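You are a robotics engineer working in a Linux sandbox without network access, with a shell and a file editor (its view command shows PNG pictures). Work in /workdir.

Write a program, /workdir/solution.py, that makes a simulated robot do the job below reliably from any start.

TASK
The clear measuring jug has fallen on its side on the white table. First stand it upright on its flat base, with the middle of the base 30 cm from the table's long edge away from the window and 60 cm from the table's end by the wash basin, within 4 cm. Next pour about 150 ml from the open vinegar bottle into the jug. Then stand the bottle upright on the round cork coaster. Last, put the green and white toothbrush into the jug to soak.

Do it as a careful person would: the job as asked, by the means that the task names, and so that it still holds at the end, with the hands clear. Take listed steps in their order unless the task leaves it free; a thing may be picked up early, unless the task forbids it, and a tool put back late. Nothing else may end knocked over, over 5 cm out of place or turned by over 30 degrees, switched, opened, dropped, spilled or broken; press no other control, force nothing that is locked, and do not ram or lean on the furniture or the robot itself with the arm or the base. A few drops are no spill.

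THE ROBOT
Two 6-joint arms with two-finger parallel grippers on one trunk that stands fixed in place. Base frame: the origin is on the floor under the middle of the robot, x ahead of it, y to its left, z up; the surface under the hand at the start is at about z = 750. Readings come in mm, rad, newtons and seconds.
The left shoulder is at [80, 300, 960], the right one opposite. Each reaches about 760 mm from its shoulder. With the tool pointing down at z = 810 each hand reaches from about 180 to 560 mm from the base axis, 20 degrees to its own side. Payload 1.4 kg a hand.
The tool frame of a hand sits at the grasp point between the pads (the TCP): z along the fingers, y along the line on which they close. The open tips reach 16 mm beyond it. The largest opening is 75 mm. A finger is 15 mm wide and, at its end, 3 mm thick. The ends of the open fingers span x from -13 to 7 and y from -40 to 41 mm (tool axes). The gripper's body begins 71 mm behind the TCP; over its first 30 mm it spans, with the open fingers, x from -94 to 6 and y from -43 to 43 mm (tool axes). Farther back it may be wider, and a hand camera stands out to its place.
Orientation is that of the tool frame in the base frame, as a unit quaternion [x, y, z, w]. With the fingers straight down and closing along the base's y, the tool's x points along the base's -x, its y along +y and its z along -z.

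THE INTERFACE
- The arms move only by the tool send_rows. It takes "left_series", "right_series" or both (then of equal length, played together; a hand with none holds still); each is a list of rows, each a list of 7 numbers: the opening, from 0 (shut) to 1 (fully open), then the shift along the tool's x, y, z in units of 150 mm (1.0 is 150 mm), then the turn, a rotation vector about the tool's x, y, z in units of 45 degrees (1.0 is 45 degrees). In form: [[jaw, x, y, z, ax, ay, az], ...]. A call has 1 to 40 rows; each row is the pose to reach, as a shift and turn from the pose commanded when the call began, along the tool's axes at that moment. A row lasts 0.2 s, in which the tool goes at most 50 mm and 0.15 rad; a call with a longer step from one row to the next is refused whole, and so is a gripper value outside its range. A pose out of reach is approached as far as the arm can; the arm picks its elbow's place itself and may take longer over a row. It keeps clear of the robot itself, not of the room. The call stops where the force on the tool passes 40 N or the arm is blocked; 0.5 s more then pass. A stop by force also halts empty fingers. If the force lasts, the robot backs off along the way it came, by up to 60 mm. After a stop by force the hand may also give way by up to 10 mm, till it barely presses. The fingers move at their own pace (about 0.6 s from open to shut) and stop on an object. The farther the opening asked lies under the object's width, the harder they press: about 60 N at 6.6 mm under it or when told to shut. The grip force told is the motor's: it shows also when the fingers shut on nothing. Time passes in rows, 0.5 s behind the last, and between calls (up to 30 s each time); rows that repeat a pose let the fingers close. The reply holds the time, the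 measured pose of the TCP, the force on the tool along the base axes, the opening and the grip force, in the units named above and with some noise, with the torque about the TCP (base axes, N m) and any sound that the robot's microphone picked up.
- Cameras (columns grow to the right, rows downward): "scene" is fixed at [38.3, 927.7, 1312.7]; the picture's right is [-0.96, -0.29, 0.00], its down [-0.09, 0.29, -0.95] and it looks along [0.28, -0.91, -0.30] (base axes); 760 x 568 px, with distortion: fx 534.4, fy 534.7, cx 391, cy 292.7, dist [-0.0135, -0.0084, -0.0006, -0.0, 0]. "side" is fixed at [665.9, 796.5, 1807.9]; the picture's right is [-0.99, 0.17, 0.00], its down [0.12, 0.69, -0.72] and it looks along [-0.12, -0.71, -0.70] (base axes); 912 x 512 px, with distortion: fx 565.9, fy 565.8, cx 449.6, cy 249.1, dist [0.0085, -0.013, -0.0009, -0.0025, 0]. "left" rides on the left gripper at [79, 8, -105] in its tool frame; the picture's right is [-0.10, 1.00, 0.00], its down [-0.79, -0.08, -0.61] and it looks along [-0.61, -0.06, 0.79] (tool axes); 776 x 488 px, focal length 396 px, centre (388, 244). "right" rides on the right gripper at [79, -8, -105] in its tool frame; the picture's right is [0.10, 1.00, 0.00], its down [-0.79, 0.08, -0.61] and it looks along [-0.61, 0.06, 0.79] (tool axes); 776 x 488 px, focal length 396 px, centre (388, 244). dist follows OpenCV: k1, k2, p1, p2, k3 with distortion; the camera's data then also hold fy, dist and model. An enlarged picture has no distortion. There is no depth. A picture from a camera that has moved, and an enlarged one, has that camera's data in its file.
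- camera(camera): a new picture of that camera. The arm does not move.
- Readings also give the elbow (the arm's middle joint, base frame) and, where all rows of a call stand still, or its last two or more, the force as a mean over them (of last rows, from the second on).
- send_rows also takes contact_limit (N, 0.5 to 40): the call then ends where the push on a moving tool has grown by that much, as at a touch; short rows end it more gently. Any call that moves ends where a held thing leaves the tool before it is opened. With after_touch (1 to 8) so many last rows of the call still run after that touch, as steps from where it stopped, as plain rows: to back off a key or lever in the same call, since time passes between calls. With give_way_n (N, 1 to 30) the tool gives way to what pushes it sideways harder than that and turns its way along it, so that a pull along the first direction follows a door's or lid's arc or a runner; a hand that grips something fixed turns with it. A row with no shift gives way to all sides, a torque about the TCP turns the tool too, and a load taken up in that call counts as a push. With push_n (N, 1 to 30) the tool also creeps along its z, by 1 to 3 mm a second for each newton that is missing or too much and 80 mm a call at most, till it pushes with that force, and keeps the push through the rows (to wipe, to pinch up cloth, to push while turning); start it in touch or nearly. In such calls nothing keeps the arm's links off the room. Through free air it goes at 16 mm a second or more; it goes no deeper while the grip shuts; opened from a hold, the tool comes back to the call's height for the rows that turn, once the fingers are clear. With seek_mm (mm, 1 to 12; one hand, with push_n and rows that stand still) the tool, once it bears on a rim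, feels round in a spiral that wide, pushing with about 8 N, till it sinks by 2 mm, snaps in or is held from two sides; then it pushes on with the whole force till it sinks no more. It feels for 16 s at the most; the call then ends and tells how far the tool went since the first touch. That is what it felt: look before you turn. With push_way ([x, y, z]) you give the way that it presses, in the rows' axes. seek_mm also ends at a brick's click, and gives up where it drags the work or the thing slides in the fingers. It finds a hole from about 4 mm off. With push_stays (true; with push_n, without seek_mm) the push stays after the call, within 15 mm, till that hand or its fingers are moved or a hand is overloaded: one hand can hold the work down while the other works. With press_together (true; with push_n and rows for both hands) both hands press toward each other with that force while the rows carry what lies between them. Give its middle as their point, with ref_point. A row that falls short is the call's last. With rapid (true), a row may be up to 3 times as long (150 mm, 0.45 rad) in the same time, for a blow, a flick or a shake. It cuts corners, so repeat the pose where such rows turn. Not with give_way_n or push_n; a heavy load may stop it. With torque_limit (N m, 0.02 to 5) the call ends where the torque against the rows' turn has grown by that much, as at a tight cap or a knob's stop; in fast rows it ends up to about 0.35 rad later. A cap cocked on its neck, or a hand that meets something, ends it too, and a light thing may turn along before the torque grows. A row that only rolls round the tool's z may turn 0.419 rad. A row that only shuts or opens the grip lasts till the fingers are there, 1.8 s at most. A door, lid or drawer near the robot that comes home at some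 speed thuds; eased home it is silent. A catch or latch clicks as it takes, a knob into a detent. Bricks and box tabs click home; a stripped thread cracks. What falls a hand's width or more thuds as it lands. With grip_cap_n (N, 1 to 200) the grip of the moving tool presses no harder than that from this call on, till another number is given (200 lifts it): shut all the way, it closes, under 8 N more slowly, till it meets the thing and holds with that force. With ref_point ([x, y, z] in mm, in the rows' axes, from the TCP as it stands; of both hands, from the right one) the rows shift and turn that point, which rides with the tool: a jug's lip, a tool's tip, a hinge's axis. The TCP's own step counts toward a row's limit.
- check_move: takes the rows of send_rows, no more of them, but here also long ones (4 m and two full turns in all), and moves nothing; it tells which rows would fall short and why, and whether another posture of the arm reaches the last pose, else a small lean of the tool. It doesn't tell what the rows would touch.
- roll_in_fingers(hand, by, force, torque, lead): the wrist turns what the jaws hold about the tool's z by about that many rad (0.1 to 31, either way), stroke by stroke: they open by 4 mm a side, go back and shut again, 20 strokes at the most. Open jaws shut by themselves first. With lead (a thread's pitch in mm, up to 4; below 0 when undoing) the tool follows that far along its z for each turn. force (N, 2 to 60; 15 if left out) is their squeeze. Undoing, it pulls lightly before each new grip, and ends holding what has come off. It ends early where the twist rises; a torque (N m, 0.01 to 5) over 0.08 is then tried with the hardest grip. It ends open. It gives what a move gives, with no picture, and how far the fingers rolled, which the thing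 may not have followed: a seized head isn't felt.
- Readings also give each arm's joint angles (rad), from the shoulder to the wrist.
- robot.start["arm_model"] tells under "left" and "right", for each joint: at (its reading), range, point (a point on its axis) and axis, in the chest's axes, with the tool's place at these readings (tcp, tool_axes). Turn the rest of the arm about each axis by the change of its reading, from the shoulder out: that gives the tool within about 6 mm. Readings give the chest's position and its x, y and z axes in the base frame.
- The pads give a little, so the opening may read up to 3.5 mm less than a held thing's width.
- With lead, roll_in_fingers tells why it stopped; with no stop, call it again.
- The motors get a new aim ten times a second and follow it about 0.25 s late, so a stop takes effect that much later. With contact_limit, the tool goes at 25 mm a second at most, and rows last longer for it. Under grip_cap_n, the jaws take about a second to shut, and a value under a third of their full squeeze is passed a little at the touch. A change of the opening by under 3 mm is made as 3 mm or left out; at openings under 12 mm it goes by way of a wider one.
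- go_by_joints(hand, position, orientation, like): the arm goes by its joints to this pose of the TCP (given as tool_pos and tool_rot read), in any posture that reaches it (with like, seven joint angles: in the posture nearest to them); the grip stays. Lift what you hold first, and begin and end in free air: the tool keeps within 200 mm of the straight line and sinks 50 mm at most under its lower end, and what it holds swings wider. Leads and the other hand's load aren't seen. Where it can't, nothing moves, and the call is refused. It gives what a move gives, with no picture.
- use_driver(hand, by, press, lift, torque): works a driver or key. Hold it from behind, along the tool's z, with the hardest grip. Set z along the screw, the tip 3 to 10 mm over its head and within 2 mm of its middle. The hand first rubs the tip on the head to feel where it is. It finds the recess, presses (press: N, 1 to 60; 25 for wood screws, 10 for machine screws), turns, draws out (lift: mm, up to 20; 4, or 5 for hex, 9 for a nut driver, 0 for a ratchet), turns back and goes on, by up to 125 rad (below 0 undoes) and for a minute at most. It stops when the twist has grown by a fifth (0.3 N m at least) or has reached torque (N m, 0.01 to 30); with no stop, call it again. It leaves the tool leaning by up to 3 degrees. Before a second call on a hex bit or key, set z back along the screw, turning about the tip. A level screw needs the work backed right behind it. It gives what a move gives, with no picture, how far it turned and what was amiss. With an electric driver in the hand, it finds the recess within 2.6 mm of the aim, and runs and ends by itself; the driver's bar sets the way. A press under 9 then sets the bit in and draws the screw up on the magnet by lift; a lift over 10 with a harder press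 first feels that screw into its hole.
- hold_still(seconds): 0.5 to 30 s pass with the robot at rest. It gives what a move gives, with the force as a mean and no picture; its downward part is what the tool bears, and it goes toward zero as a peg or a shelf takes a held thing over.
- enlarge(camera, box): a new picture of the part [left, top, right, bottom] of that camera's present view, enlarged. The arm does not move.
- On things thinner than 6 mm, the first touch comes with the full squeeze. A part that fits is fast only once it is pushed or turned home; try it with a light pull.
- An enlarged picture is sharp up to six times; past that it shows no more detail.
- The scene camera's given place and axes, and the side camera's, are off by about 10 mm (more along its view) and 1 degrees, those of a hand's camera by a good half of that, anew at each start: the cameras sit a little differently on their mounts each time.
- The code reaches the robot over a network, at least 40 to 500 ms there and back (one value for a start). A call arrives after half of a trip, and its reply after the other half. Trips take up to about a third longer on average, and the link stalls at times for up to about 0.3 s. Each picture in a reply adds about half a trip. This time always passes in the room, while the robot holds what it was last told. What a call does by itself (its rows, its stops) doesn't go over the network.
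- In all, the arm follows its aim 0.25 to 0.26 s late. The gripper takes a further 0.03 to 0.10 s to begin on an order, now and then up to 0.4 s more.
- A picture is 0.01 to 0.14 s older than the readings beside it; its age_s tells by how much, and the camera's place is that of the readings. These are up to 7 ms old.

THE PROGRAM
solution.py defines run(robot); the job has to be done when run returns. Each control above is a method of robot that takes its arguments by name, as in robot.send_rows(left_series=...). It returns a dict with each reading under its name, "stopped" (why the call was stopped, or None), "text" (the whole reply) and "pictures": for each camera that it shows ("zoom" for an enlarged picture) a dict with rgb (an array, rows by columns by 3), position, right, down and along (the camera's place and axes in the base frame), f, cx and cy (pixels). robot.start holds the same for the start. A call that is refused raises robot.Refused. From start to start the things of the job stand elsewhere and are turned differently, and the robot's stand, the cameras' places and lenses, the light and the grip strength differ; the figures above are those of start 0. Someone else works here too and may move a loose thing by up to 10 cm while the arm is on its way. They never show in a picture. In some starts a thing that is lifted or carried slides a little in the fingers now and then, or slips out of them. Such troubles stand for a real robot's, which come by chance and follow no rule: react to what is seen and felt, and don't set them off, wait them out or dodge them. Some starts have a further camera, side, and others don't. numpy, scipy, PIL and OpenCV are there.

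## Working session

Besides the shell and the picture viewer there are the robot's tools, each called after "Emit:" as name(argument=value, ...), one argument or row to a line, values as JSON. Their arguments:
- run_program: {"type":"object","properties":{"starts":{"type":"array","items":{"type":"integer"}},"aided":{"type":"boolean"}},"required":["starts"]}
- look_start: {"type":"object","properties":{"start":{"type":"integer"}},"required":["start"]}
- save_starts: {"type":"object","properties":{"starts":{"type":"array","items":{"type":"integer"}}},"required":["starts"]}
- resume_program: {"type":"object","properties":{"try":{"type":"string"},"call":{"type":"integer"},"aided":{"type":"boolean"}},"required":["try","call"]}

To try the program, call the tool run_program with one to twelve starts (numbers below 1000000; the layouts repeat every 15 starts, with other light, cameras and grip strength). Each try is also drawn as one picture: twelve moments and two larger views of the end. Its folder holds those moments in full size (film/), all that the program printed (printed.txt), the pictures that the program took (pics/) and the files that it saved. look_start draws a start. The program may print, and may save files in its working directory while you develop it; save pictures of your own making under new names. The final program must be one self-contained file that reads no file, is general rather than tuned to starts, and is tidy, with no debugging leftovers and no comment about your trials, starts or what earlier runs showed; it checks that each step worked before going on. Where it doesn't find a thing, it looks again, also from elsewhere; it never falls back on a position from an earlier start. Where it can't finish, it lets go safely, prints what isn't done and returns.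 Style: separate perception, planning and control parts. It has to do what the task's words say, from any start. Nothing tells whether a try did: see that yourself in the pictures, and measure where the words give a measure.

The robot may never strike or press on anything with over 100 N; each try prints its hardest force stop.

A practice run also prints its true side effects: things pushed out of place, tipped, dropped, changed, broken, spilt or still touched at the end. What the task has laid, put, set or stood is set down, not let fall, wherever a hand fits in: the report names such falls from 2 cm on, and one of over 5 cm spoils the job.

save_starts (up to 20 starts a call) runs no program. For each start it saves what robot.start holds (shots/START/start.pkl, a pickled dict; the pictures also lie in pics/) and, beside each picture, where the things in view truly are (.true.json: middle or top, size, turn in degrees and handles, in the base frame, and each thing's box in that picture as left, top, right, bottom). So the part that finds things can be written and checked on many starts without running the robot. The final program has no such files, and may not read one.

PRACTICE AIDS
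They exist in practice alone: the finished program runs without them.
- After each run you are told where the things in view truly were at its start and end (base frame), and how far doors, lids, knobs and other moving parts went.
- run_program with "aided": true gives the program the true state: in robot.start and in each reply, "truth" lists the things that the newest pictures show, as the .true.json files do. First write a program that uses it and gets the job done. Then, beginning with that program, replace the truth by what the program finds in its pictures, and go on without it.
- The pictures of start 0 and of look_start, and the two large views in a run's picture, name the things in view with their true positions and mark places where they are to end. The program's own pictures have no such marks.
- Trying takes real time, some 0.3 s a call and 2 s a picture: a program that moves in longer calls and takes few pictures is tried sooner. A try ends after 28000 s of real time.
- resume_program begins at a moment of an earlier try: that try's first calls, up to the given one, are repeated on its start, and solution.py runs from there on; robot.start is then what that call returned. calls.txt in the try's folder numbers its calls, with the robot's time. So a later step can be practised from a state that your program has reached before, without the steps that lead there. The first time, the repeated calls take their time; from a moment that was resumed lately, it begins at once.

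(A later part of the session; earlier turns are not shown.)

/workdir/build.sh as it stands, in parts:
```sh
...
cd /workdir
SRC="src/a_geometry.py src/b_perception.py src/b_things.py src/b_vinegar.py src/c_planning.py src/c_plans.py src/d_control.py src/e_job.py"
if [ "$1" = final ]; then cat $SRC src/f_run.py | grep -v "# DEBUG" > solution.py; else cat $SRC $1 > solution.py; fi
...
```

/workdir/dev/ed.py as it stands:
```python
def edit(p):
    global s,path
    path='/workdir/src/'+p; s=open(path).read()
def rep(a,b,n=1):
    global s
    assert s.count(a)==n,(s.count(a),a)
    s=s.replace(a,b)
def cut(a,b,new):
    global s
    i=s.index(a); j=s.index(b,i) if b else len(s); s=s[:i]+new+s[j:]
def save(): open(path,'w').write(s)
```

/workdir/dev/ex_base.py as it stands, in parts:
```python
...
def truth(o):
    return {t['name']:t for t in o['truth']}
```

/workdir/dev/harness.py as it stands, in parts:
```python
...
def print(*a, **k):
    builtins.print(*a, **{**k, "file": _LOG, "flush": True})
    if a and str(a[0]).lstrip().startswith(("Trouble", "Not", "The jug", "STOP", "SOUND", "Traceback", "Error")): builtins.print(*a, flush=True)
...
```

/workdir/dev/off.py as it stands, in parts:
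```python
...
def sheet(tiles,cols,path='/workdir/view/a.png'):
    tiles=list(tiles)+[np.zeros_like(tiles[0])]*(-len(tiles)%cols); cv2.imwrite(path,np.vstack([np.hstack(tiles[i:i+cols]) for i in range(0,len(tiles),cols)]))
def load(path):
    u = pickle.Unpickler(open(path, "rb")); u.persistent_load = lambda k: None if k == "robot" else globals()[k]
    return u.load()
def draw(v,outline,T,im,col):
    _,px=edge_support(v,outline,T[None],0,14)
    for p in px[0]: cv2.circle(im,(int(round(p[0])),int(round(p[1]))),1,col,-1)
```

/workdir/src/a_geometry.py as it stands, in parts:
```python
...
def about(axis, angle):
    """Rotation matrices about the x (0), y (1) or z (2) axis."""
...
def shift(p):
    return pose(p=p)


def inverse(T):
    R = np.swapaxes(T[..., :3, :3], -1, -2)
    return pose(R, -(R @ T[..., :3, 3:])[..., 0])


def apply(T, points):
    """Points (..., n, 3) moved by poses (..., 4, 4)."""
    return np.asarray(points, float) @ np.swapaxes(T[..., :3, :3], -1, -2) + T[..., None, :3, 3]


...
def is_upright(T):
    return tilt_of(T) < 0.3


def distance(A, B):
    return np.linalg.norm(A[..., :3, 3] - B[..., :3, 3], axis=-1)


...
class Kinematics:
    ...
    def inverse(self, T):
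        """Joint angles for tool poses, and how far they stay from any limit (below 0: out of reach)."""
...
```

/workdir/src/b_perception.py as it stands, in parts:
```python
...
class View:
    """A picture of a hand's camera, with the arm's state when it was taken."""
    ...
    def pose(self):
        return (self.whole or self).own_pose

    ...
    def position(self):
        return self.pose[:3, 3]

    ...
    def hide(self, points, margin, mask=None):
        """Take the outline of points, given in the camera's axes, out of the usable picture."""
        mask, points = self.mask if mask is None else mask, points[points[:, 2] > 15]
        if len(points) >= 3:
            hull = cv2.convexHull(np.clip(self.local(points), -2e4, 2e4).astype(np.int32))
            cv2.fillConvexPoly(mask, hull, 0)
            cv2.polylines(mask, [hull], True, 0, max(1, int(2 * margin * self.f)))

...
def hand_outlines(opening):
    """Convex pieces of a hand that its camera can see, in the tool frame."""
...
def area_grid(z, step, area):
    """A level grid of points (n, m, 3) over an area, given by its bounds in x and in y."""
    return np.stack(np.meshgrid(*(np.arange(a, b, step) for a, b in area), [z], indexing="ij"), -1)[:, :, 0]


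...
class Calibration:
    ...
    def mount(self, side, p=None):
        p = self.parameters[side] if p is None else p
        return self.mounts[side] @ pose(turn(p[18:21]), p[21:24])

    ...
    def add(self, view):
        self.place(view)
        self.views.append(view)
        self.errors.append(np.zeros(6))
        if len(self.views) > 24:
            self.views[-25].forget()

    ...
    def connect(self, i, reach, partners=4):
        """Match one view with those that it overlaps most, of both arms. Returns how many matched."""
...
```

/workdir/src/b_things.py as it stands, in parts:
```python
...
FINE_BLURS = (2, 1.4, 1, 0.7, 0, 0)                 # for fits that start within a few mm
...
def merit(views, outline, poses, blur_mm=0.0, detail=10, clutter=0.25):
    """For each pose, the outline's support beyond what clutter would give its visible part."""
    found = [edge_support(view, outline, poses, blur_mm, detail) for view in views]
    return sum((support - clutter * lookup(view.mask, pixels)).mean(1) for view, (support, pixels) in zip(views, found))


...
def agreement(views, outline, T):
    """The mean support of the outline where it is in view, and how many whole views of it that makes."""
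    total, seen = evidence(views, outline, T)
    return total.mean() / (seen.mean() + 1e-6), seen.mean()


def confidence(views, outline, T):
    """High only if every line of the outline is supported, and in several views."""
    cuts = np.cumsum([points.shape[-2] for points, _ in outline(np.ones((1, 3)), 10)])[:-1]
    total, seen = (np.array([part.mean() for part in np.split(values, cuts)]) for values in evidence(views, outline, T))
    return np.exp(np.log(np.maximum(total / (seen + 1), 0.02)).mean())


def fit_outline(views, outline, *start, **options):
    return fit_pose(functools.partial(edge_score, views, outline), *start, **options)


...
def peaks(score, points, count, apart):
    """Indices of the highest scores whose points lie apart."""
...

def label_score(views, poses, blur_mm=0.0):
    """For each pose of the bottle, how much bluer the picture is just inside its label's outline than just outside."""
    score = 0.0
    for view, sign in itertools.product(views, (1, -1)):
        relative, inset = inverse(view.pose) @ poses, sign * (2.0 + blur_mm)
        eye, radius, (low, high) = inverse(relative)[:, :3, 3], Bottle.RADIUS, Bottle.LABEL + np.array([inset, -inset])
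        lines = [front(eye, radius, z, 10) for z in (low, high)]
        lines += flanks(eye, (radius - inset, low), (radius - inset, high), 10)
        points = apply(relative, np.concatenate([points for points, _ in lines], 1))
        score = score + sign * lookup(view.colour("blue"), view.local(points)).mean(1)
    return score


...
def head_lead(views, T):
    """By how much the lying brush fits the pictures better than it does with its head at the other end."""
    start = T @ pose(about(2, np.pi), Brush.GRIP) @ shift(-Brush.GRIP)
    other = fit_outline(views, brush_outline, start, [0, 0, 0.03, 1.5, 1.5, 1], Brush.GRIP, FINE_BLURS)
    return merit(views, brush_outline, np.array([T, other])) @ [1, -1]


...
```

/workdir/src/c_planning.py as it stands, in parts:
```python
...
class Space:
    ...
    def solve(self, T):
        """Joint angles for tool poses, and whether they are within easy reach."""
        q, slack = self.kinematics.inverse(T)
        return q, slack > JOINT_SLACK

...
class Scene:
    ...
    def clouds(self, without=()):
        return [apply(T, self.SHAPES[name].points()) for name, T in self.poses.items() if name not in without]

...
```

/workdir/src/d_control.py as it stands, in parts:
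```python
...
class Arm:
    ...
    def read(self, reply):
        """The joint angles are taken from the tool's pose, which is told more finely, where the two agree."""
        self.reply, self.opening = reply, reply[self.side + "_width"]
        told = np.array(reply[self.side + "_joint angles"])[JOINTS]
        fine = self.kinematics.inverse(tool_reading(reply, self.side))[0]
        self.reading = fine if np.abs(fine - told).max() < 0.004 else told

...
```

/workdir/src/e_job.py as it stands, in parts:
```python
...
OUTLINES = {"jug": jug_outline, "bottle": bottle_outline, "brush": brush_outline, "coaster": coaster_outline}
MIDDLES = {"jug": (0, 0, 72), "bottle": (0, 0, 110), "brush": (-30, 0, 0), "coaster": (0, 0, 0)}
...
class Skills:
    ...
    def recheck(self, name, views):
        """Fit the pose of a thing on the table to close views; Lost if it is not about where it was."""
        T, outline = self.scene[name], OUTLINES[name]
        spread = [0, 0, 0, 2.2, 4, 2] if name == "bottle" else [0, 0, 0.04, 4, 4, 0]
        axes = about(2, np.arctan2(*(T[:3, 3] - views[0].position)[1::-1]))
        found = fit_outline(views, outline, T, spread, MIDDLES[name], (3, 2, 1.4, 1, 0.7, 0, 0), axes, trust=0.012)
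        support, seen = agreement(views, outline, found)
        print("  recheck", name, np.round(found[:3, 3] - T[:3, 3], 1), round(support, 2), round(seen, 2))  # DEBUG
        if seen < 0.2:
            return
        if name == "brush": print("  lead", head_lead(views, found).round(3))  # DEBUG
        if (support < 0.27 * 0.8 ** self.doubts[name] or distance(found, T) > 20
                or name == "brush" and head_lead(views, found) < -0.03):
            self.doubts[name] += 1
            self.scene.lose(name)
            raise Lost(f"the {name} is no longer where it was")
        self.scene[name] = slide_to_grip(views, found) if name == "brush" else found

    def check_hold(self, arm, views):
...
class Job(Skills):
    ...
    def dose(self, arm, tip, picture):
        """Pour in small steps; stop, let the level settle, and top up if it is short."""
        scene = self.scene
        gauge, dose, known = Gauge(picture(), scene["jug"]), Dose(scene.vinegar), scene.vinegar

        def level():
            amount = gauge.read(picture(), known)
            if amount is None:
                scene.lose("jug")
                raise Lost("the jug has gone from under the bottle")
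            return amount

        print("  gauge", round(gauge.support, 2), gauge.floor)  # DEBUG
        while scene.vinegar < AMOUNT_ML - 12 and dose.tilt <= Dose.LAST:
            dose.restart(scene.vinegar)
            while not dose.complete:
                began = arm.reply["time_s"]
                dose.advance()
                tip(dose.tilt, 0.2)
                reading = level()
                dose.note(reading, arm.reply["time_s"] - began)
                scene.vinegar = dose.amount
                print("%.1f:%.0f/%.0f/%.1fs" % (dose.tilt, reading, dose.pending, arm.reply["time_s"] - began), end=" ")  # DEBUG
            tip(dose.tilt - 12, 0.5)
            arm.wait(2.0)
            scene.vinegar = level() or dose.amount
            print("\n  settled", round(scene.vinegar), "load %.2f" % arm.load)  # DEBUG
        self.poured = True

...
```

View /workdir/view/a.png

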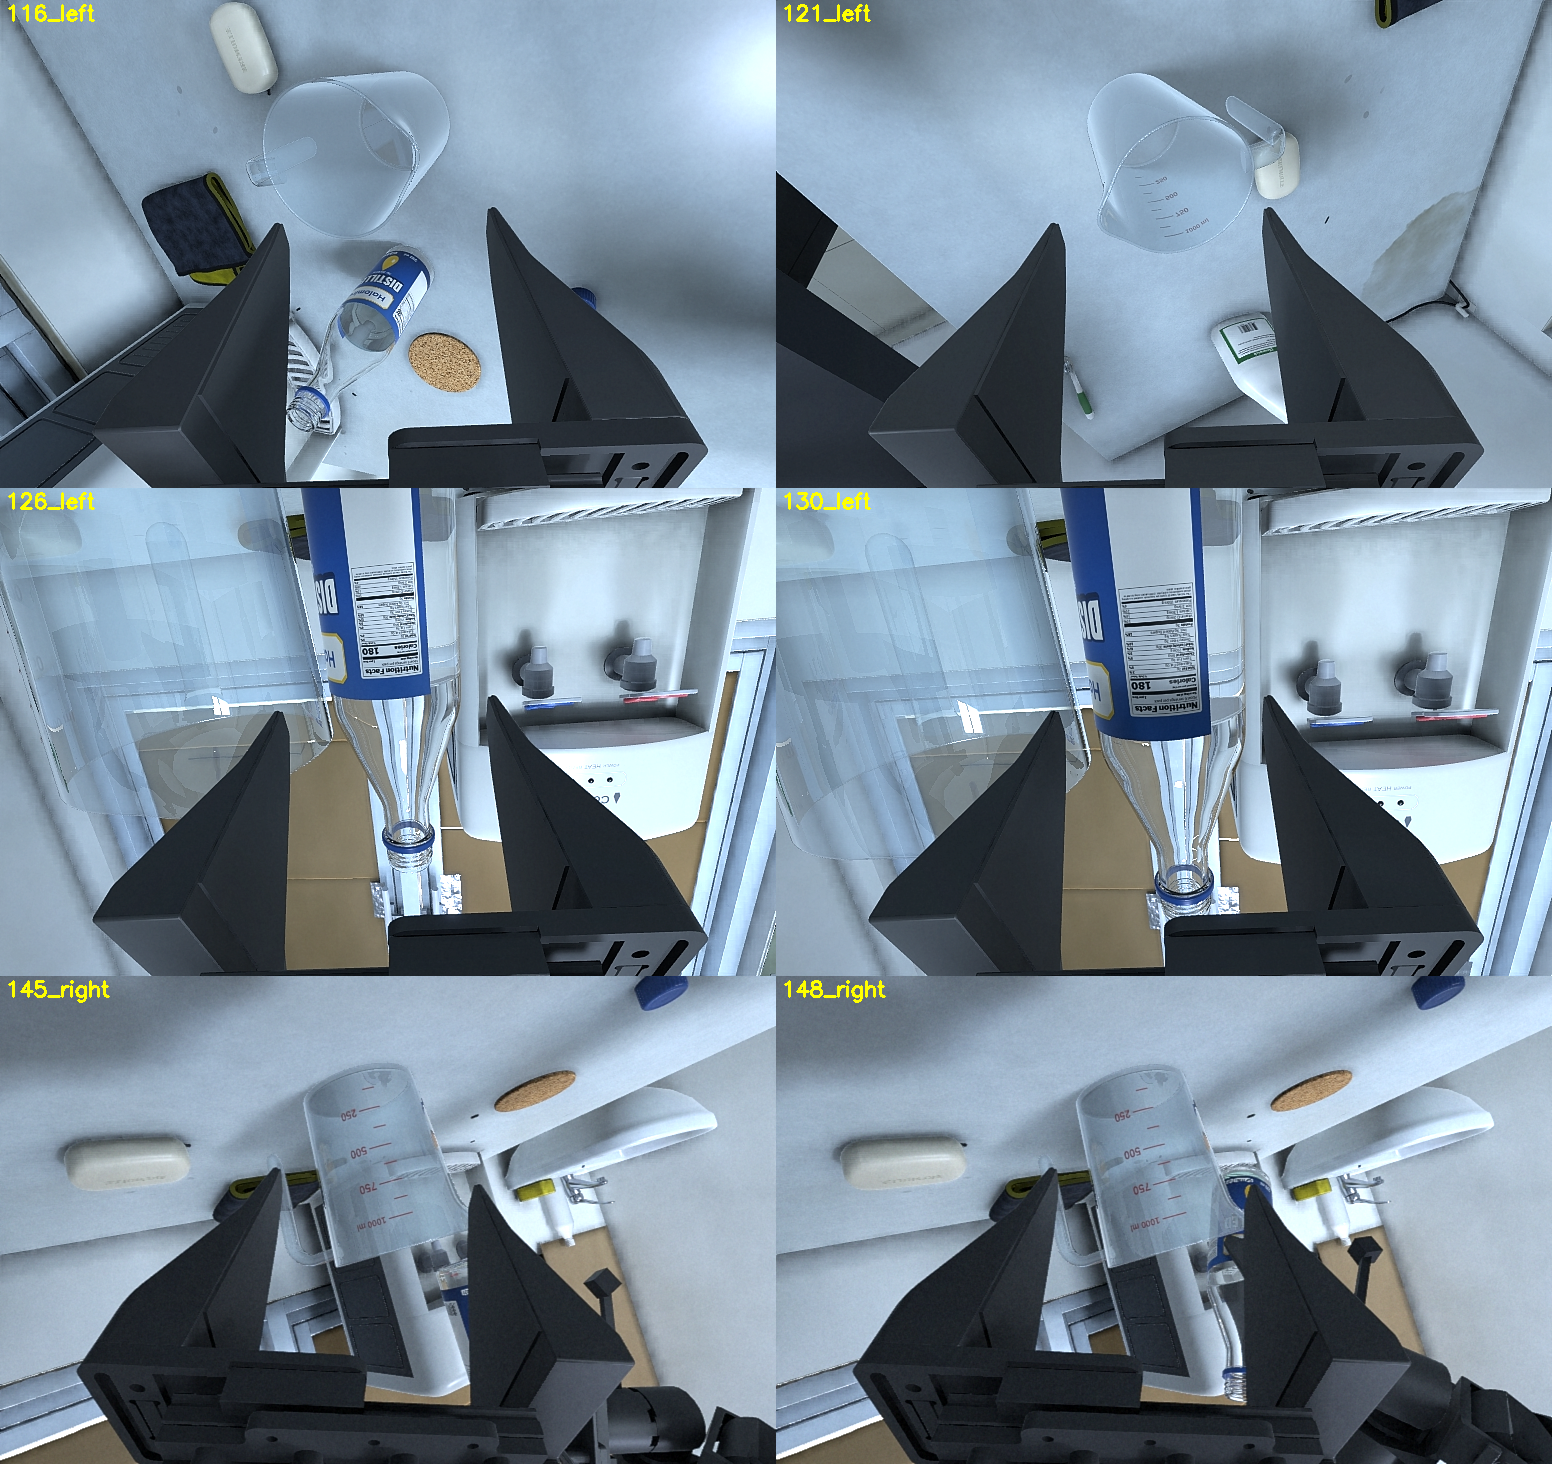

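```bash
cd /workdir && cat dev/off.py; cat dev/h10.py | head -40; cat runs/032_start102/pics/145_right.json
```

```text
import sys,json,glob,pickle,types,time; sys.path.insert(0,'/workdir/dev')
src=''.join(open(f).read() for f in sorted(glob.glob('/workdir/src/[a-e]_*.py')))
exec(compile(src,'sol','exec'),globals())
np.set_printoptions(precision=2,suppress=True,linewidth=200)
def layout(s):
    T={}
    for f in glob.glob(f'/workdir/shots/{s}/pics/*.true.json'):
        for t in json.load(open(f))['things']: T[t['name']]=t
    return T
def true_jug(t):
    c=np.array(t['centre'],float); h=np.array(t['handles'][0],float)-c
    tilt=np.radians(t['tilt']); yaw=np.radians(t['yaw'])
    if t['tilt']<20: return pose(about(2,yaw),c-14.5*heading(yaw)-72.5*UP)
    a=heading(yaw-np.pi/2)*np.sin(tilt)+UP*np.cos(tilt); x=unit(h-a*(h@a))
    return pose(np.c_[x,np.cross(a,x),a],c-14.5*x-72.5*a)
def true_spray(t):
    b=lathe([0,130,200,235],[1,1,.35,.35],8) if 0 else None
    body=lathe([0,130,200,235],[45,45,16,16],6)*[1,.65,1]
    head=np.array(list(itertools.product(np.arange(-60,45,8),(-12,12),np.arange(200,272,8))))
    return apply(pose(about(2,np.radians(t['yaw'])),[t['centre'][0],t['centre'][1],750]),np.vstack([body+[8,0,0],head+[4,0,0]]))
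def plot(x,ys,lo,hi,title='',size=(380,170),grid=10):
    im=np.full((size[1],size[0],3),255,np.uint8); X=lambda x_:(np.asarray(x_)-x[0])/(x[-1]-x[0])*(size[0]-1); Y=lambda y:(hi-np.asarray(y))/(hi-lo)*(size[1]-1)
    for g in np.arange(np.ceil(x[0]/grid)*grid,x[-1],grid): cv2.line(im,(int(X(g)),0),(int(X(g)),size[1]),(220,220,220))
    for g in (0,0.5): cv2.line(im,(0,int(Y(g))),(size[0],int(Y(g))),(220,220,220))
    for y,c in zip(ys,[(255,0,0),(0,0,255),(0,0,0),(0,160,0)]): cv2.polylines(im,[np.int32(np.c_[X(x),Y(y)])],False,c,1,cv2.LINE_AA)
    cv2.putText(im,title,(size[0]-200,16),0,0.5,(0,0,0)); cv2.rectangle(im,(0,0),(size[0]-1,size[1]-1),0); return im
def sheet(tiles,cols,path='/workdir/view/a.png'):
    tiles=list(tiles)+[np.zeros_like(tiles[0])]*(-len(tiles)%cols); cv2.imwrite(path,np.vstack([np.hstack(tiles[i:i+cols]) for i in range(0,len(tiles),cols)]))
def load(path):
    u = pickle.Unpickler(open(path, "rb")); u.persistent_load = lambda k: None if k == "robot" else globals()[k]
    return u.load()
def draw(v,outline,T,im,col):
    _,px=edge_support(v,outline,T[None],0,14)
    for p in px[0]: cv2.circle(im,(int(round(p[0])),int(round(p[1]))),1,col,-1)
exec(open('/workdir/dev/h3.py').read().split("if __name__")[0])
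def tied(run,n,v):
    cp=min((f for f in glob.glob(f'runs/{run}/cp_*.pkl') if int(f.split('_')[-1][:-4])>n),key=lambda f:int(f.split('_')[-1][:-4]))
    v.own_pose=[w for w in load(cp)[0].calibration.views if w.side==v.side and np.allclose(w.q,v.q)][0].own_pose
E=collections.defaultdict(list)
for run,n,name,views,tool,held in cases():
    if len(views)==2: tied(run,n,views[1])
    o=OUTLINES[name]
    def fit(h):
        T=fit_hold(views,o,tool,h,4); return slide_to_grip(views,T) if name=='brush' else T
    ref=fit(held); d=inverse(tool)@ref@inverse(held); line=f"{run[1:]} {n} {name} {d[:3,3].round().astype(int)} {np.degrees(turn_of(d))[1]:.0f} sup {agreement(views,o,ref)[0]:.2f} |"
    TR=pickle.load(open(f'runs/{run}/truth.pkl','rb'))[n]; t=[t for t in TR if {'bottle':'vinegar'}.get(name,name) in t['name']]
    if t: line+=f" dz {apply(ref,[{'bottle':[0,0,116.5],'jug':[14.5,0,72.5],'brush':[0,0,3]}[name]])[0,2]-t[0]['centre'][2]:.0f} dtilt {np.degrees(tilt_of(ref))-t[0]['tilt']:.0f} |"
    H=inverse(tool)@ref; down={'bottle':H[:3,:3]@-UP,'jug':H[:3,:3]@-UP,'brush':H[:3,0]}[name]*[1,0,1]
    for s,a in ((28,0),(12,0.2)):
        T=fit(inverse(pose(about(1,a),unit(down)*s))@H); e=np.linalg.norm(apply(T,KEY[name])-apply(ref,KEY[name]),axis=1).max(); E[name,len(views)].append(e); line+=f" {e:.0f}"
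    print(line,flush=True); View.DERIVED.clear()
for k,e in sorted(E.items()): print(k,len(e),np.median(e).round(1),(np.array(e)>12).mean().round(2),(np.array(e)>20).mean().round(2))
{"position": [290.5, -150.4, 887.5], "right": [-0.52, 0.8077, 0.2779], "down": [0.2624, -0.1585, 0.9518], "along": [0.8128, 0.5679, -0.1296], "f": 396.4, "cx": 388.0, "cy": 244.0, "age_s": 0.025}
```

```bash
cd /workdir && cat > dev/k1.py <<'EOF'
exec(open('/workdir/dev/off.py').read())
job,_=load('runs/035_start102/cp_97.pkl')
cal=job.calibration
def view_of(run,name,opening=75):
    d=json.load(open(f'runs/{run}/pics/{name}.json')); side=name.split('_')[1]
    d['rgb']=cv2.imread(f'runs/{run}/pics/{name}.png')[...,::-1].copy()
    R=Rotation.from_matrix(np.stack([d[k] for k in ('right','down','along')],-1)).as_matrix()
    q=cal.kinematics[side].inverse(pose(R,d['position'])@inverse(cal.mounts[side]))[0]
    v=View(d,side,q,opening,0.0); cal.add(v)
    for piece in hand_outlines(75): v.hide(apply(inverse(cal.mount(side)),piece),0.015)
    for cloud in job.scene.clouds(): v.hide(apply(inverse(v.pose),cloud),0.02,v.bare)
    n=cal.connect(len(cal.views)-1,reach=24)
    if n: cal.solve(rounds=4)
    print(name,'tied',n,cal.errors[-1]); return v
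T=job.scene['jug']; print(T)
tiles=[]
for name in ('145_right','148_right'):
    v=view_of('032_start102',name)
    axes = about(2, np.arctan2(*(T[:3, 3] - v.position)[1::-1]))
    f=fit_outline([v], jug_outline, T, [0, 0, 0.04, 4, 4, 0], MIDDLES['jug'], (3, 2, 1.4, 1, 0.7, 0, 0), axes, trust=0.012)
    print(f[:3,3]-T[:3,3],agreement([v],jug_outline,f),agreement([v],jug_body,f),confidence([v],jug_body,f))
    g=shift(area_grid(0,6,((-110,111),(-110,111))).reshape(-1,3))@T
    s=merit([v],jug_body,g,3.0,6,0.1)
    im=np.clip(v.rgb[...,::-1]*1.6,0,255).astype(np.uint8); draw(v,jug_outline,f,im,(255,0,255))
    for k in peaks(s,g[:,:3,3],3,25):
        h=fit_outline([v],jug_body,g[k],[0,0,0,4,4,0],MIDDLES['jug'],FINE_BLURS)
        print('  alt',s[k].round(2),h[:3,3]-T[:3,3],agreement([v],jug_body,h),confidence([v],jug_body,h))
        if k==s.argmax(): draw(v,jug_body,h,im,(0,255,0))
    tiles.append(im); T=f
sheet(tiles,2)
EOF
python3 dev/k1.py
```

```text
[[  1.    -0.03   0.   498.27]
 [  0.03   1.     0.    25.08]
 [  0.     0.     1.   750.  ]
 [  0.     0.     0.     1.  ]]
145_right tied 4 [-0.01 -0.    0.    0.24 -1.22  1.05]
[6.5  9.26 0.  ] (np.float64(0.303540076540526), np.float64(0.9333333333333333)) (np.float64(0.26945713653608167), np.float64(0.9444444444444444)) 0.11607106699434966
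  alt 0.31 [47.86 60.38  0.  ] (np.float64(0.6299836480221785), np.float64(0.9333333333333333)) 0.3057970072722528
  alt 0.22 [49.41 61.62  0.  ] (np.float64(0.6245574050227958), np.float64(0.9333333333333333)) 0.3048950519745898
  alt 0.17 [111.43 100.18   0.  ] (np.float64(0.4509708450629191), np.float64(1.0)) 0.1285814181231782
148_right tied 4 [-0.   -0.    0.    0.47 -0.79  0.36]
[ 4.64 -2.06  0.  ] (np.float64(0.3111472340976805), np.float64(0.9333333333333333)) (np.float64(0.23837434620979153), np.float64(0.9222222222222223)) 0.10018442392000154
  alt 0.29 [44.95 48.82  0.  ] (np.float64(0.6331742076680729), np.float64(0.9555555555555556)) 0.31432867412243576
  alt 0.21 [62.57 63.    0.  ] (np.float64(0.49234700099737155), np.float64(0.9777777777777777)) 0.17650367740068112
  alt 0.18 [86.69 77.32  0.  ] (np.float64(0.4231270302196307), np.float64(1.0)) 0.10911009716855231
```

View /workdir/view/a.png

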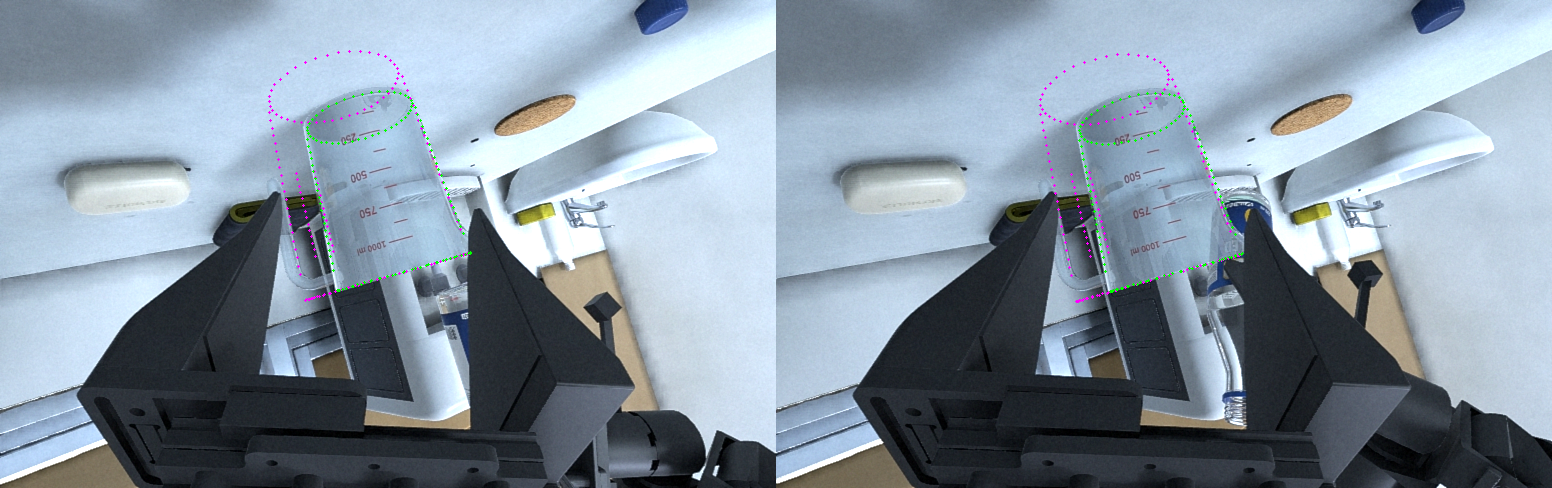

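```bash
cd /workdir && grep -h "  gauge" runs/0*/log.txt | awk '{print $2}' | sort -n | tr '\n' ' '; echo; for n in jug bottle coaster brush; do echo $n; grep -h "recheck $n" runs/02[4-9]*/log.txt runs/03*/log.txt | awk '$NF>=0.2{print $(NF-1)}' | sort -n | head -24 | tr '\n' ' '; echo; done; cat dev/h3.py | head -30; ls -d runs/0*/views | wc -l
```

```text
0.42 0.43 0.43 0.43 0.46 0.48 0.5 0.51 0.51 0.52 0.52 0.55 0.56 0.56 0.56 0.56 0.58 0.59 0.61 0.61 0.61 0.61 0.62 0.62 0.64 0.65 0.65 0.67 0.71 0.72 
jug
0.08 0.1 0.28 0.29 0.31 0.32 0.34 0.37 0.37 0.37 0.38 0.39 0.39 0.39 0.39 0.4 0.4 0.4 0.4 0.4 0.41 0.41 0.42 0.42 
bottle
0.37 0.39 0.43 0.45 0.45 0.45 0.46 0.47 0.47 0.47 0.48 0.48 0.49 0.49 0.49 0.5 0.5 0.51 0.51 0.51 0.52 0.52 0.53 0.53 
coaster
0.35 0.35 0.38 0.4 0.41 0.41 0.47 0.49 0.5 0.53 0.53 0.54 0.55 0.55 0.55 0.55 0.58 0.58 0.59 0.6 0.61 0.61 0.62 0.63 
brush
0.04 0.05 0.06 0.07 0.09 0.14 0.68 0.69 0.7 0.75 0.76 0.76 0.76 0.78 0.78 0.78 0.79 0.79 0.8 0.8 0.8 0.8 0.8 0.8 
# benchmark of hold fits with made-up slides
exec(open('/workdir/dev/off.py').read())
def cases():
  for run in sorted(glob.glob('/workdir/runs/02[567]*')+glob.glob('/workdir/runs/02[89]*')+glob.glob('/workdir/runs/03*')):
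    fs=sorted(glob.glob(f'{run}/views/*.pkl')); seq=[]
    for f in fs:
        v,poses,arms=load(f)
        h=[(s,a) for s,a in arms.items() if a[2]]
        if h and not v.whole: seq.append((int(f[-8:-4]),v,h[0][0],h[0][1]))
    for k,(n,v,side,(P,held,name)) in enumerate(seq):
        if v.side==side: continue
        nxt=seq[k+1] if k+1<len(seq) else None
        if nxt and nxt[1].side==side and nxt[0]-n<=3: yield run[14:],n,name,[nxt[1],v],nxt[3][0],held
        elif name=='bottle' and 0.5<tilt_of(P@held)<0.9: yield run[14:],n,name,[v],P,held
KEY={'bottle':[[0,0,0],[0,0,233]],'jug':[[50,0,0],[-50,0,0],[0,50,0],[0,-50,0]],'brush':[[95,0,0],[-95,0,0]]}
def old(views,name,tool,held,ratio=1.0,margin=0.02):
    o=OUTLINES[name]
    fits=[fit_outline(views,o,tool@held,s,inverse(held)[:3,3],axes=tool[:3,:3],trust=0.02) for s in ([0.03,0.05,0.03,4,3,4],[0.03,0.22,0.03,15,3,15])]
    a,b=(agreement(views,o,T)[0] for T in fits)
    return fits[int(b>ratio*a+margin)]
def grid(views,name,tool,held,pen=0.04,n=3,bl=2.5):
    o=OUTLINES[name]
    x,z,a=(g.ravel() for g in np.meshgrid(np.arange(-40,41,4),np.arange(-32,33,4),np.arange(-0.3,0.31,0.05)))
    slides=pose(about(1,a),np.stack([x,0*x,z],-1)); size=np.sqrt(x**2+z**2+(120*a)**2)/30
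    poses=tool@slides@held
    score=edge_score(views,o,poses,bl,6); score=score/score.max()-2*pen*size
    ks=peaks(score,np.stack([x,z,120*a],-1),n,10)
    starts=[tool@held]+[poses[k] for k in ks]
    fits=[fit_outline(views,o,T,[0.03,0.04,0.03,3,3,3],inverse(held)[:3,3],(2,1.4,1,0.7,0,0),axes=tool[:3,:3],trust=0.02) for T in starts]
    sc=edge_score(views,o,np.array(fits)); sc=sc/sc.max()-pen*np.r_[0,size[ks]]
43
```

```bash
cd /workdir && cat > dev/k2.py <<'EOF'
exec(open('/workdir/dev/off.py').read())
def rival(views,outline,T,pivot):
    poses = shift(area_grid(0, 6, [(-108, 109)] * 2).reshape(-1, 3)) @ T
    poses = poses[distance(poses,T)>22]
    start = poses[merit(views, outline, poses, 3.0, 6, 0.1).argmax()]
    return fit_outline(views, outline, start, [0,0,0,4,4,0], pivot, FINE_BLURS)
rows=[]
for run in sorted(glob.glob('runs/0[23]*/views')):
    run=run[:-6]
    if run[5:8]<'025' or not glob.glob(run+'/truth.pkl'): continue
    TR=pickle.load(open(run+'/truth.pkl','rb'))
    for f in sorted(glob.glob(run+'/views/*.pkl')):
        n=int(f[-8:-4])
        if n<57: continue
        v,poses,arms=load(f)
        if v.whole or v.position[2]>1075: continue
        held=[a[2] for a in arms.values()]
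        for name in OUTLINES:
            if name in held or name not in poses: continue
            T=poses[name]; o=OUTLINES[name]; mid=apply(T,[MIDDLES[name]])[0]
            if name=='brush' and T[2,3]>780: continue
            if np.linalg.norm(mid-v.position)>400 or agreement([v],o,T)[1]<0.3: continue
            spread = [0, 0, 0, 2.2, 4, 2] if name == "bottle" else [0, 0, 0.04, 4, 4, 0]
            axes = about(2, np.arctan2(*(T[:3, 3] - v.position)[1::-1]))
            found = fit_outline([v], o, T, spread, MIDDLES[name], (3, 2, 1.4, 1, 0.7, 0, 0), axes, trust=0.012)
            ob=jug_body if name=='jug' else o
            R=rival([v],ob,found,MIDDLES[name])
            m=merit([v],ob,np.array([found,R])); a=agreement([v],o,found)
            t=[t for t in TR.get(n,[]) if {'bottle':'vinegar'}.get(name,name) in t['name']]
            off=np.linalg.norm((apply(T,[{'bottle':[0,0,116.5],'jug':[14.5,0,72.5],'brush':[0,0,3],'coaster':[0,0,3]}[name]])[0]-t[0]['centre'])[:2]) if t else -1
            rows.append((run[5:],n,name,bool(is_upright(T)),a[0],a[1],m[0],m[1],distance(R,found),off))
            if m[1]-m[0]>0.0 and distance(R,found)>20 or off>40: print('%s %d %s %d sup %.2f seen %.2f merit %.2f rival %.2f d %.0f off %.0f'%rows[-1],flush=True)
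        View.DERIVED.clear()
pickle.dump(rows,open('/tmp/k2.pkl','wb')); print(len(rows))
EOF
timeout 570 python3 dev/k2.py
```

```text
025_start0 160 coaster 1 sup 0.30 seen 0.77 merit 0.03 rival 0.45 d 32 off 4
025_start10 186 brush 1 sup 0.05 seen 0.75 merit -0.15 rival 0.01 d 106 off 81
025_start2 100 jug 1 sup 0.32 seen 0.86 merit -0.01 rival 0.09 d 87 off 10
025_start2 103 jug 1 sup 0.28 seen 0.88 merit -0.04 rival 0.06 d 55 off 10
026_start16 73 brush 1 sup 0.24 seen 0.93 merit -0.01 rival 0.04 d 96 off 3
026_start16 101 jug 1 sup 0.22 seen 0.72 merit -0.00 rival 0.08 d 111 off 2
026_start16 104 jug 1 sup 0.16 seen 0.79 merit -0.06 rival 0.02 d 93 off 2
026_start16 104 bottle 1 sup 0.45 seen 0.58 merit 0.12 rival 0.13 d 32 off 0
026_start16 189 jug 1 sup 0.52 seen 0.53 merit 0.11 rival 0.14 d 43 off 6
026_start16 192 jug 1 sup 0.54 seen 0.33 merit 0.08 rival 0.13 d 58 off 6
026_start16 192 brush 1 sup 0.00 seen 0.43 merit -0.11 rival 0.00 d 76 off 89
026_start18 150 coaster 1 sup 0.23 seen 0.92 merit -0.02 rival 0.02 d 31 off 6
026_start18 175 jug 1 sup 0.30 seen 0.33 merit 0.02 rival 0.09 d 36 off 2
026_start20 63 brush 1 sup 0.83 seen 0.45 merit 0.26 rival 0.29 d 121 off 13
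026_start20 104 jug 1 sup 0.33 seen 0.81 merit 0.04 rival 0.13 d 137 off 10
026_start21 99 coaster 1 sup 0.50 seen 1.00 merit 0.25 rival 0.31 d 96 off 15
026_start21 102 coaster 1 sup 0.38 seen 0.93 merit 0.12 rival 0.28 d 93 off 15
026_start21 195 coaster 1 sup 0.44 seen 0.45 merit 0.08 rival 0.11 d 31 off 18
027_start22 100 bottle 1 sup 0.45 seen 0.76 merit 0.15 rival 0.17 d 20 off 8
027_start22 188 brush 1 sup 0.09 seen 0.37 merit -0.06 rival 0.02 d 132 off 75
027_start23 188 brush 1 sup 0.88 seen 0.40 merit 0.25 rival 0.40 d 98 off 68
027_start23 191 brush 1 sup 0.85 seen 0.43 merit 0.26 rival 0.39 d 97 off 58
027_start23 198 jug 1 sup 0.48 seen 0.39 merit 0.11 rival 0.14 d 23 off 12
027_start24 100 jug 1 sup 0.46 seen 0.52 merit 0.12 rival 0.16 d 50 off 2
027_start26 157 jug 1 sup 0.33 seen 0.30 merit 0.01 rival 0.03 d 29 off 19
027_start26 189 brush 1 sup 0.07 seen 0.35 merit -0.06 rival 0.31 d 69 off 72
027_start26 219 jug 1 sup 0.45 seen 0.71 merit 0.15 rival 0.17 d 39 off 19
027_start27 97 jug 1 sup 0.37 seen 0.44 merit 0.04 rival 0.05 d 136 off 25
027_start27 100 jug 1 sup 0.35 seen 0.41 merit 0.02 rival 0.02 d 122 off 25
028_start23 233 jug 1 sup 0.48 seen 0.64 merit 0.14 rival 0.24 d 47 off 11
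028_start23 236 jug 1 sup 0.42 seen 0.40 merit 0.08 rival 0.10 d 74 off 11
028_start23 243 jug 1 sup 0.49 seen 0.86 merit 0.23 rival 0.27 d 44 off 11
028_start25 158 coaster 1 sup 0.34 seen 0.87 merit 0.08 rival 0.26 d 28 off 2
028_start28 60 brush 1 sup 0.53 seen 0.67 merit 0.18 rival 0.26 d 148 off 12
028_start28 64 brush 1 sup 0.46 seen 0.50 merit 0.11 rival 0.24 d 132 off 12
028_start28 71 brush 1 sup 0.35 seen 1.00 merit 0.10 rival 0.12 d 122 off 12
028_start30 99 bottle 1 sup 0.37 seen 0.75 merit 0.09 rival 0.14 d 23 off 7
028_start30 99 coaster 1 sup -0.09 seen 0.42 merit -0.14 rival -0.04 d 76 off 8
028_start30 102 bottle 1 sup 0.43 seen 0.72 merit 0.13 rival 0.13 d 23 off 8
028_start30 102 coaster 1 sup -0.09 seen 0.43 merit -0.15 rival -0.01 d 80 off 8
029_start31 96 jug 1 sup 0.38 seen 0.72 merit 0.08 rival 0.14 d 105 off 4
029_start31 99 jug 1 sup 0.38 seen 0.72 merit 0.10 rival 0.12 d 108 off 4
029_start31 179 jug 1 sup 0.47 seen 0.46 merit 0.07 rival 0.11 d 43 off 8
029_start31 183 brush 1 sup 0.05 seen 0.35 merit -0.07 rival 0.06 d 103 off 89
029_start32 97 jug 1 sup 0.32 seen 0.70 merit -0.05 rival 0.07 d 125 off 10
029_start32 100 jug 1 sup 0.25 seen 0.69 merit -0.14 rival 0.01 d 122 off 10
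029_start32 111 jug 1 sup 0.05 seen 1.00 merit -0.26 rival 0.11 d 82 off 73
029_start32 155 bottle 1 sup 0.62 seen 0.57 merit 0.21 rival 0.25 d 56 off 12
029_start32 188 jug 1 sup 0.23 seen 0.71 merit -0.10 rival 0.11 d 95 off 11
029_start32 191 jug 1 sup 0.29 seen 0.76 merit -0.02 rival -0.01 d 132 off 11
029_start33 150 coaster 1 sup 0.35 seen 0.65 merit 0.07 rival 0.33 d 40 off 5
029_start33 178 brush 1 sup 0.06 seen 0.92 merit -0.17 rival 0.12 d 53 off 55
029_start38 189 jug 1 sup 0.39 seen 0.69 merit 0.12 rival 0.15 d 63 off 11
029_start38 199 jug 1 sup 0.43 seen 0.86 merit 0.18 rival 0.20 d 62 off 11
030_start35 63 brush 1 sup 0.83 seen 0.47 merit 0.27 rival 0.31 d 121 off 13
030_start35 102 jug 1 sup 0.43 seen 0.82 merit 0.12 rival 0.14 d 135 off 10
030_start37 185 brush 1 sup 0.18 seen 0.88 merit -0.06 rival 0.00 d 139 off 51
030_start47 98 jug 1 sup 0.31 seen 0.78 merit -0.07 rival 0.18 d 81 off 10
030_start47 101 jug 1 sup 0.23 seen 0.82 merit -0.10 rival 0.07 d 81 off 10
031_start36 100 coaster 1 sup 0.58 seen 1.00 merit 0.33 rival 0.50 d 101 off 15
031_start36 103 coaster 1 sup 0.42 seen 0.92 merit 0.15 rival 0.41 d 97 off 15
031_start36 158 coaster 1 sup 0.29 seen 0.60 merit 0.03 rival 0.22 d 31 off 15
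031_start39 101 jug 1 sup 0.31 seen 0.52 merit 0.04 rival 0.15 d 64 off 46
031_start39 104 jug 1 sup 0.46 seen 0.50 merit 0.13 rival 0.12 d 112 off 46
031_start39 115 jug 1 sup 0.08 seen 0.95 merit -0.23 rival 0.10 d 35 off 46
031_start39 137 jug 1 sup 0.21 seen 0.65 merit -0.05 rival 0.03 d 63 off 3
031_start39 194 jug 1 sup 0.37 seen 0.53 merit 0.07 rival 0.15 d 43 off 3
031_start40 155 coaster 1 sup 0.28 seen 0.75 merit 0.02 rival 0.08 d 43 off 6
031_start41 103 jug 1 sup 0.28 seen 0.88 merit 0.03 rival 0.07 d 110 off 12
031_start41 162 jug 1 sup 0.36 seen 0.30 merit 0.02 rival 0.03 d 22 off 13
031_start42 97 jug 1 sup 0.51 seen 0.45 merit 0.07 rival 0.10 d 116 off 25
035_start102 101 jug 1 sup 0.48 seen 0.46 merit 0.07 rival 0.09 d 133 off 25
035_start102 104 jug 1 sup 0.49 seen 0.42 merit 0.05 rival 0.07 d 110 off 25
541
```

```bash
cd /workdir && cat > dev/k3.py <<'EOF'
exec(open('/workdir/dev/k2.py').read().split('rows=[]')[0])
tiles=[]
for a in sys.argv[1:]:
    run,n,name=a.split(','); v,poses,arms=load(f'runs/{run}/views/{int(n):04d}.pkl'); T=poses[name]; o=OUTLINES[name]
    ob=jug_body if name=='jug' else o
    R=rival([v],ob,T,MIDDLES[name])
    im=np.clip(v.rgb[...,::-1]*1.4,0,255).astype(np.uint8); draw(v,o,T,im,(255,0,255)); draw(v,ob,R,im,(0,255,0)); cv2.putText(im,a,(10,20),0,0.7,(0,0,255)); tiles.append(cv2.resize(im,(620,390)))
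sheet(tiles,3)
EOF
python3 dev/k3.py 025_start0,160,coaster 028_start25,158,coaster 029_start33,150,coaster 031_start36,158,coaster 028_start23,233,jug 029_start38,199,jug
```

```text
(no output)
```

View /workdir/view/a.png

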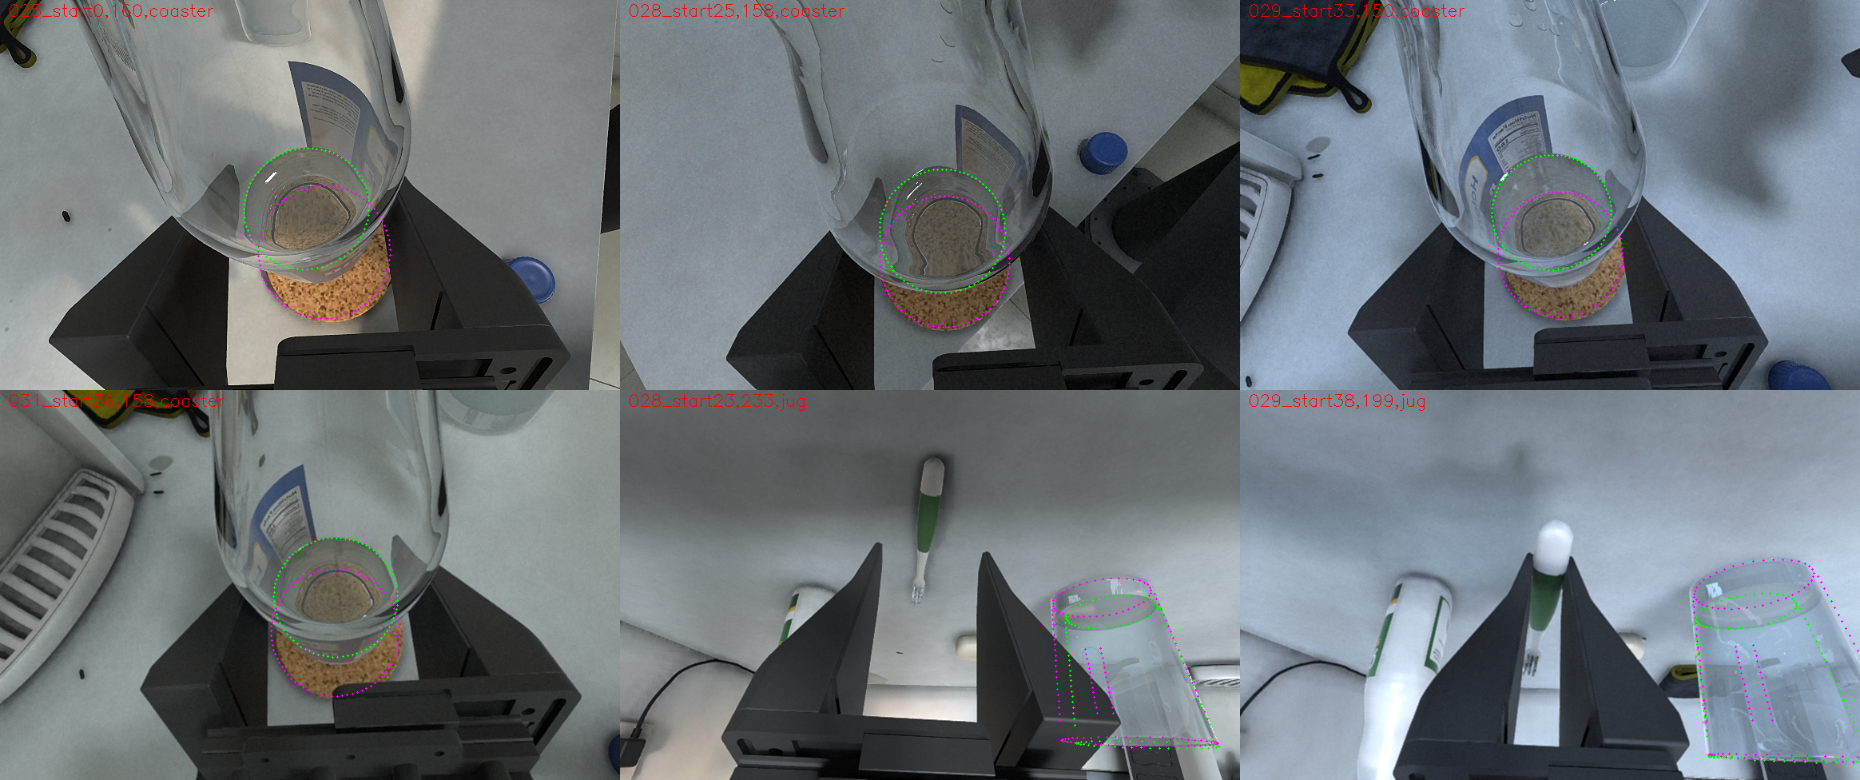

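```bash
cd /workdir && cat > /tmp/w.py <<'EOF'
exec(open('/workdir/dev/ed.py').read())
edit('b_things.py')
rep('''def label_score(''','''def rival_lead(views, outline, T, pivot):
    """By how much the outline fits better at some other place, to which the thing may have been moved, than at T."""
    poses = shift(area_grid(0, 6.0, [(-108, 109)] * 2).reshape(-1, 3)) @ T
    poses = poses[distance(poses, T) > 25]
    start = poses[merit(views, outline, poses, 3.0, 6, clutter=0.1).argmax()]
    rival = fit_outline(views, outline, start, [0, 0, 0, 4, 4, 0], pivot, FINE_BLURS)
    return merit(views, outline, np.array([rival, T])) @ [1, -1] / len(views)


def label_score(''')
save()
edit('e_job.py')
rep('''        if name == "brush": print("  lead", head_lead(views, found).round(3))  # DEBUG
        if (support < 0.27 * 0.8 ** self.doubts[name] or distance(found, T) > 20
                or name == "brush" and head_lead(views, found) < -0.03):
''','''        if name == "brush":
            lead, allowed = -head_lead(views, found), 0.03
        else:
            lead, allowed = rival_lead(views, jug_body if name == "jug" else outline, found, MIDDLES[name]), 0.14
        print("  lead", round(lead, 3))  # DEBUG
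        strictness = 0.8 ** self.doubts[name]
        if support < 0.27 * strictness or lead * strictness > allowed or distance(found, T) > 20:
''')
rep('''        print("  gauge", round(gauge.support, 2), gauge.floor)  # DEBUG
''','''        print("  gauge", round(gauge.support, 2), gauge.floor)  # DEBUG
''')
save()
EOF
python3 /tmp/w.py; grep -n "def dose" -A16 src/e_job.py
```

```text
411:    def dose(self, arm, tip, picture):
412-        """Pour in small steps; stop, let the level settle, and top up if it is short."""
413-        scene = self.scene
414-        gauge, dose, known = Gauge(picture(), scene["jug"]), Dose(scene.vinegar), scene.vinegar
415-
416-        def level():
417-            amount = gauge.read(picture(), known)
418-            if amount is None:
419-                scene.lose("jug")
420-                raise Lost("the jug has gone from under the bottle")
421-            return amount
422-
423-        print("  gauge", round(gauge.support, 2), gauge.floor)  # DEBUG
424-        while scene.vinegar < AMOUNT_ML - 12 and dose.tilt <= Dose.LAST:
425-            dose.restart(scene.vinegar)
426-            while not dose.complete:
427-                began = arm.reply["time_s"]
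```

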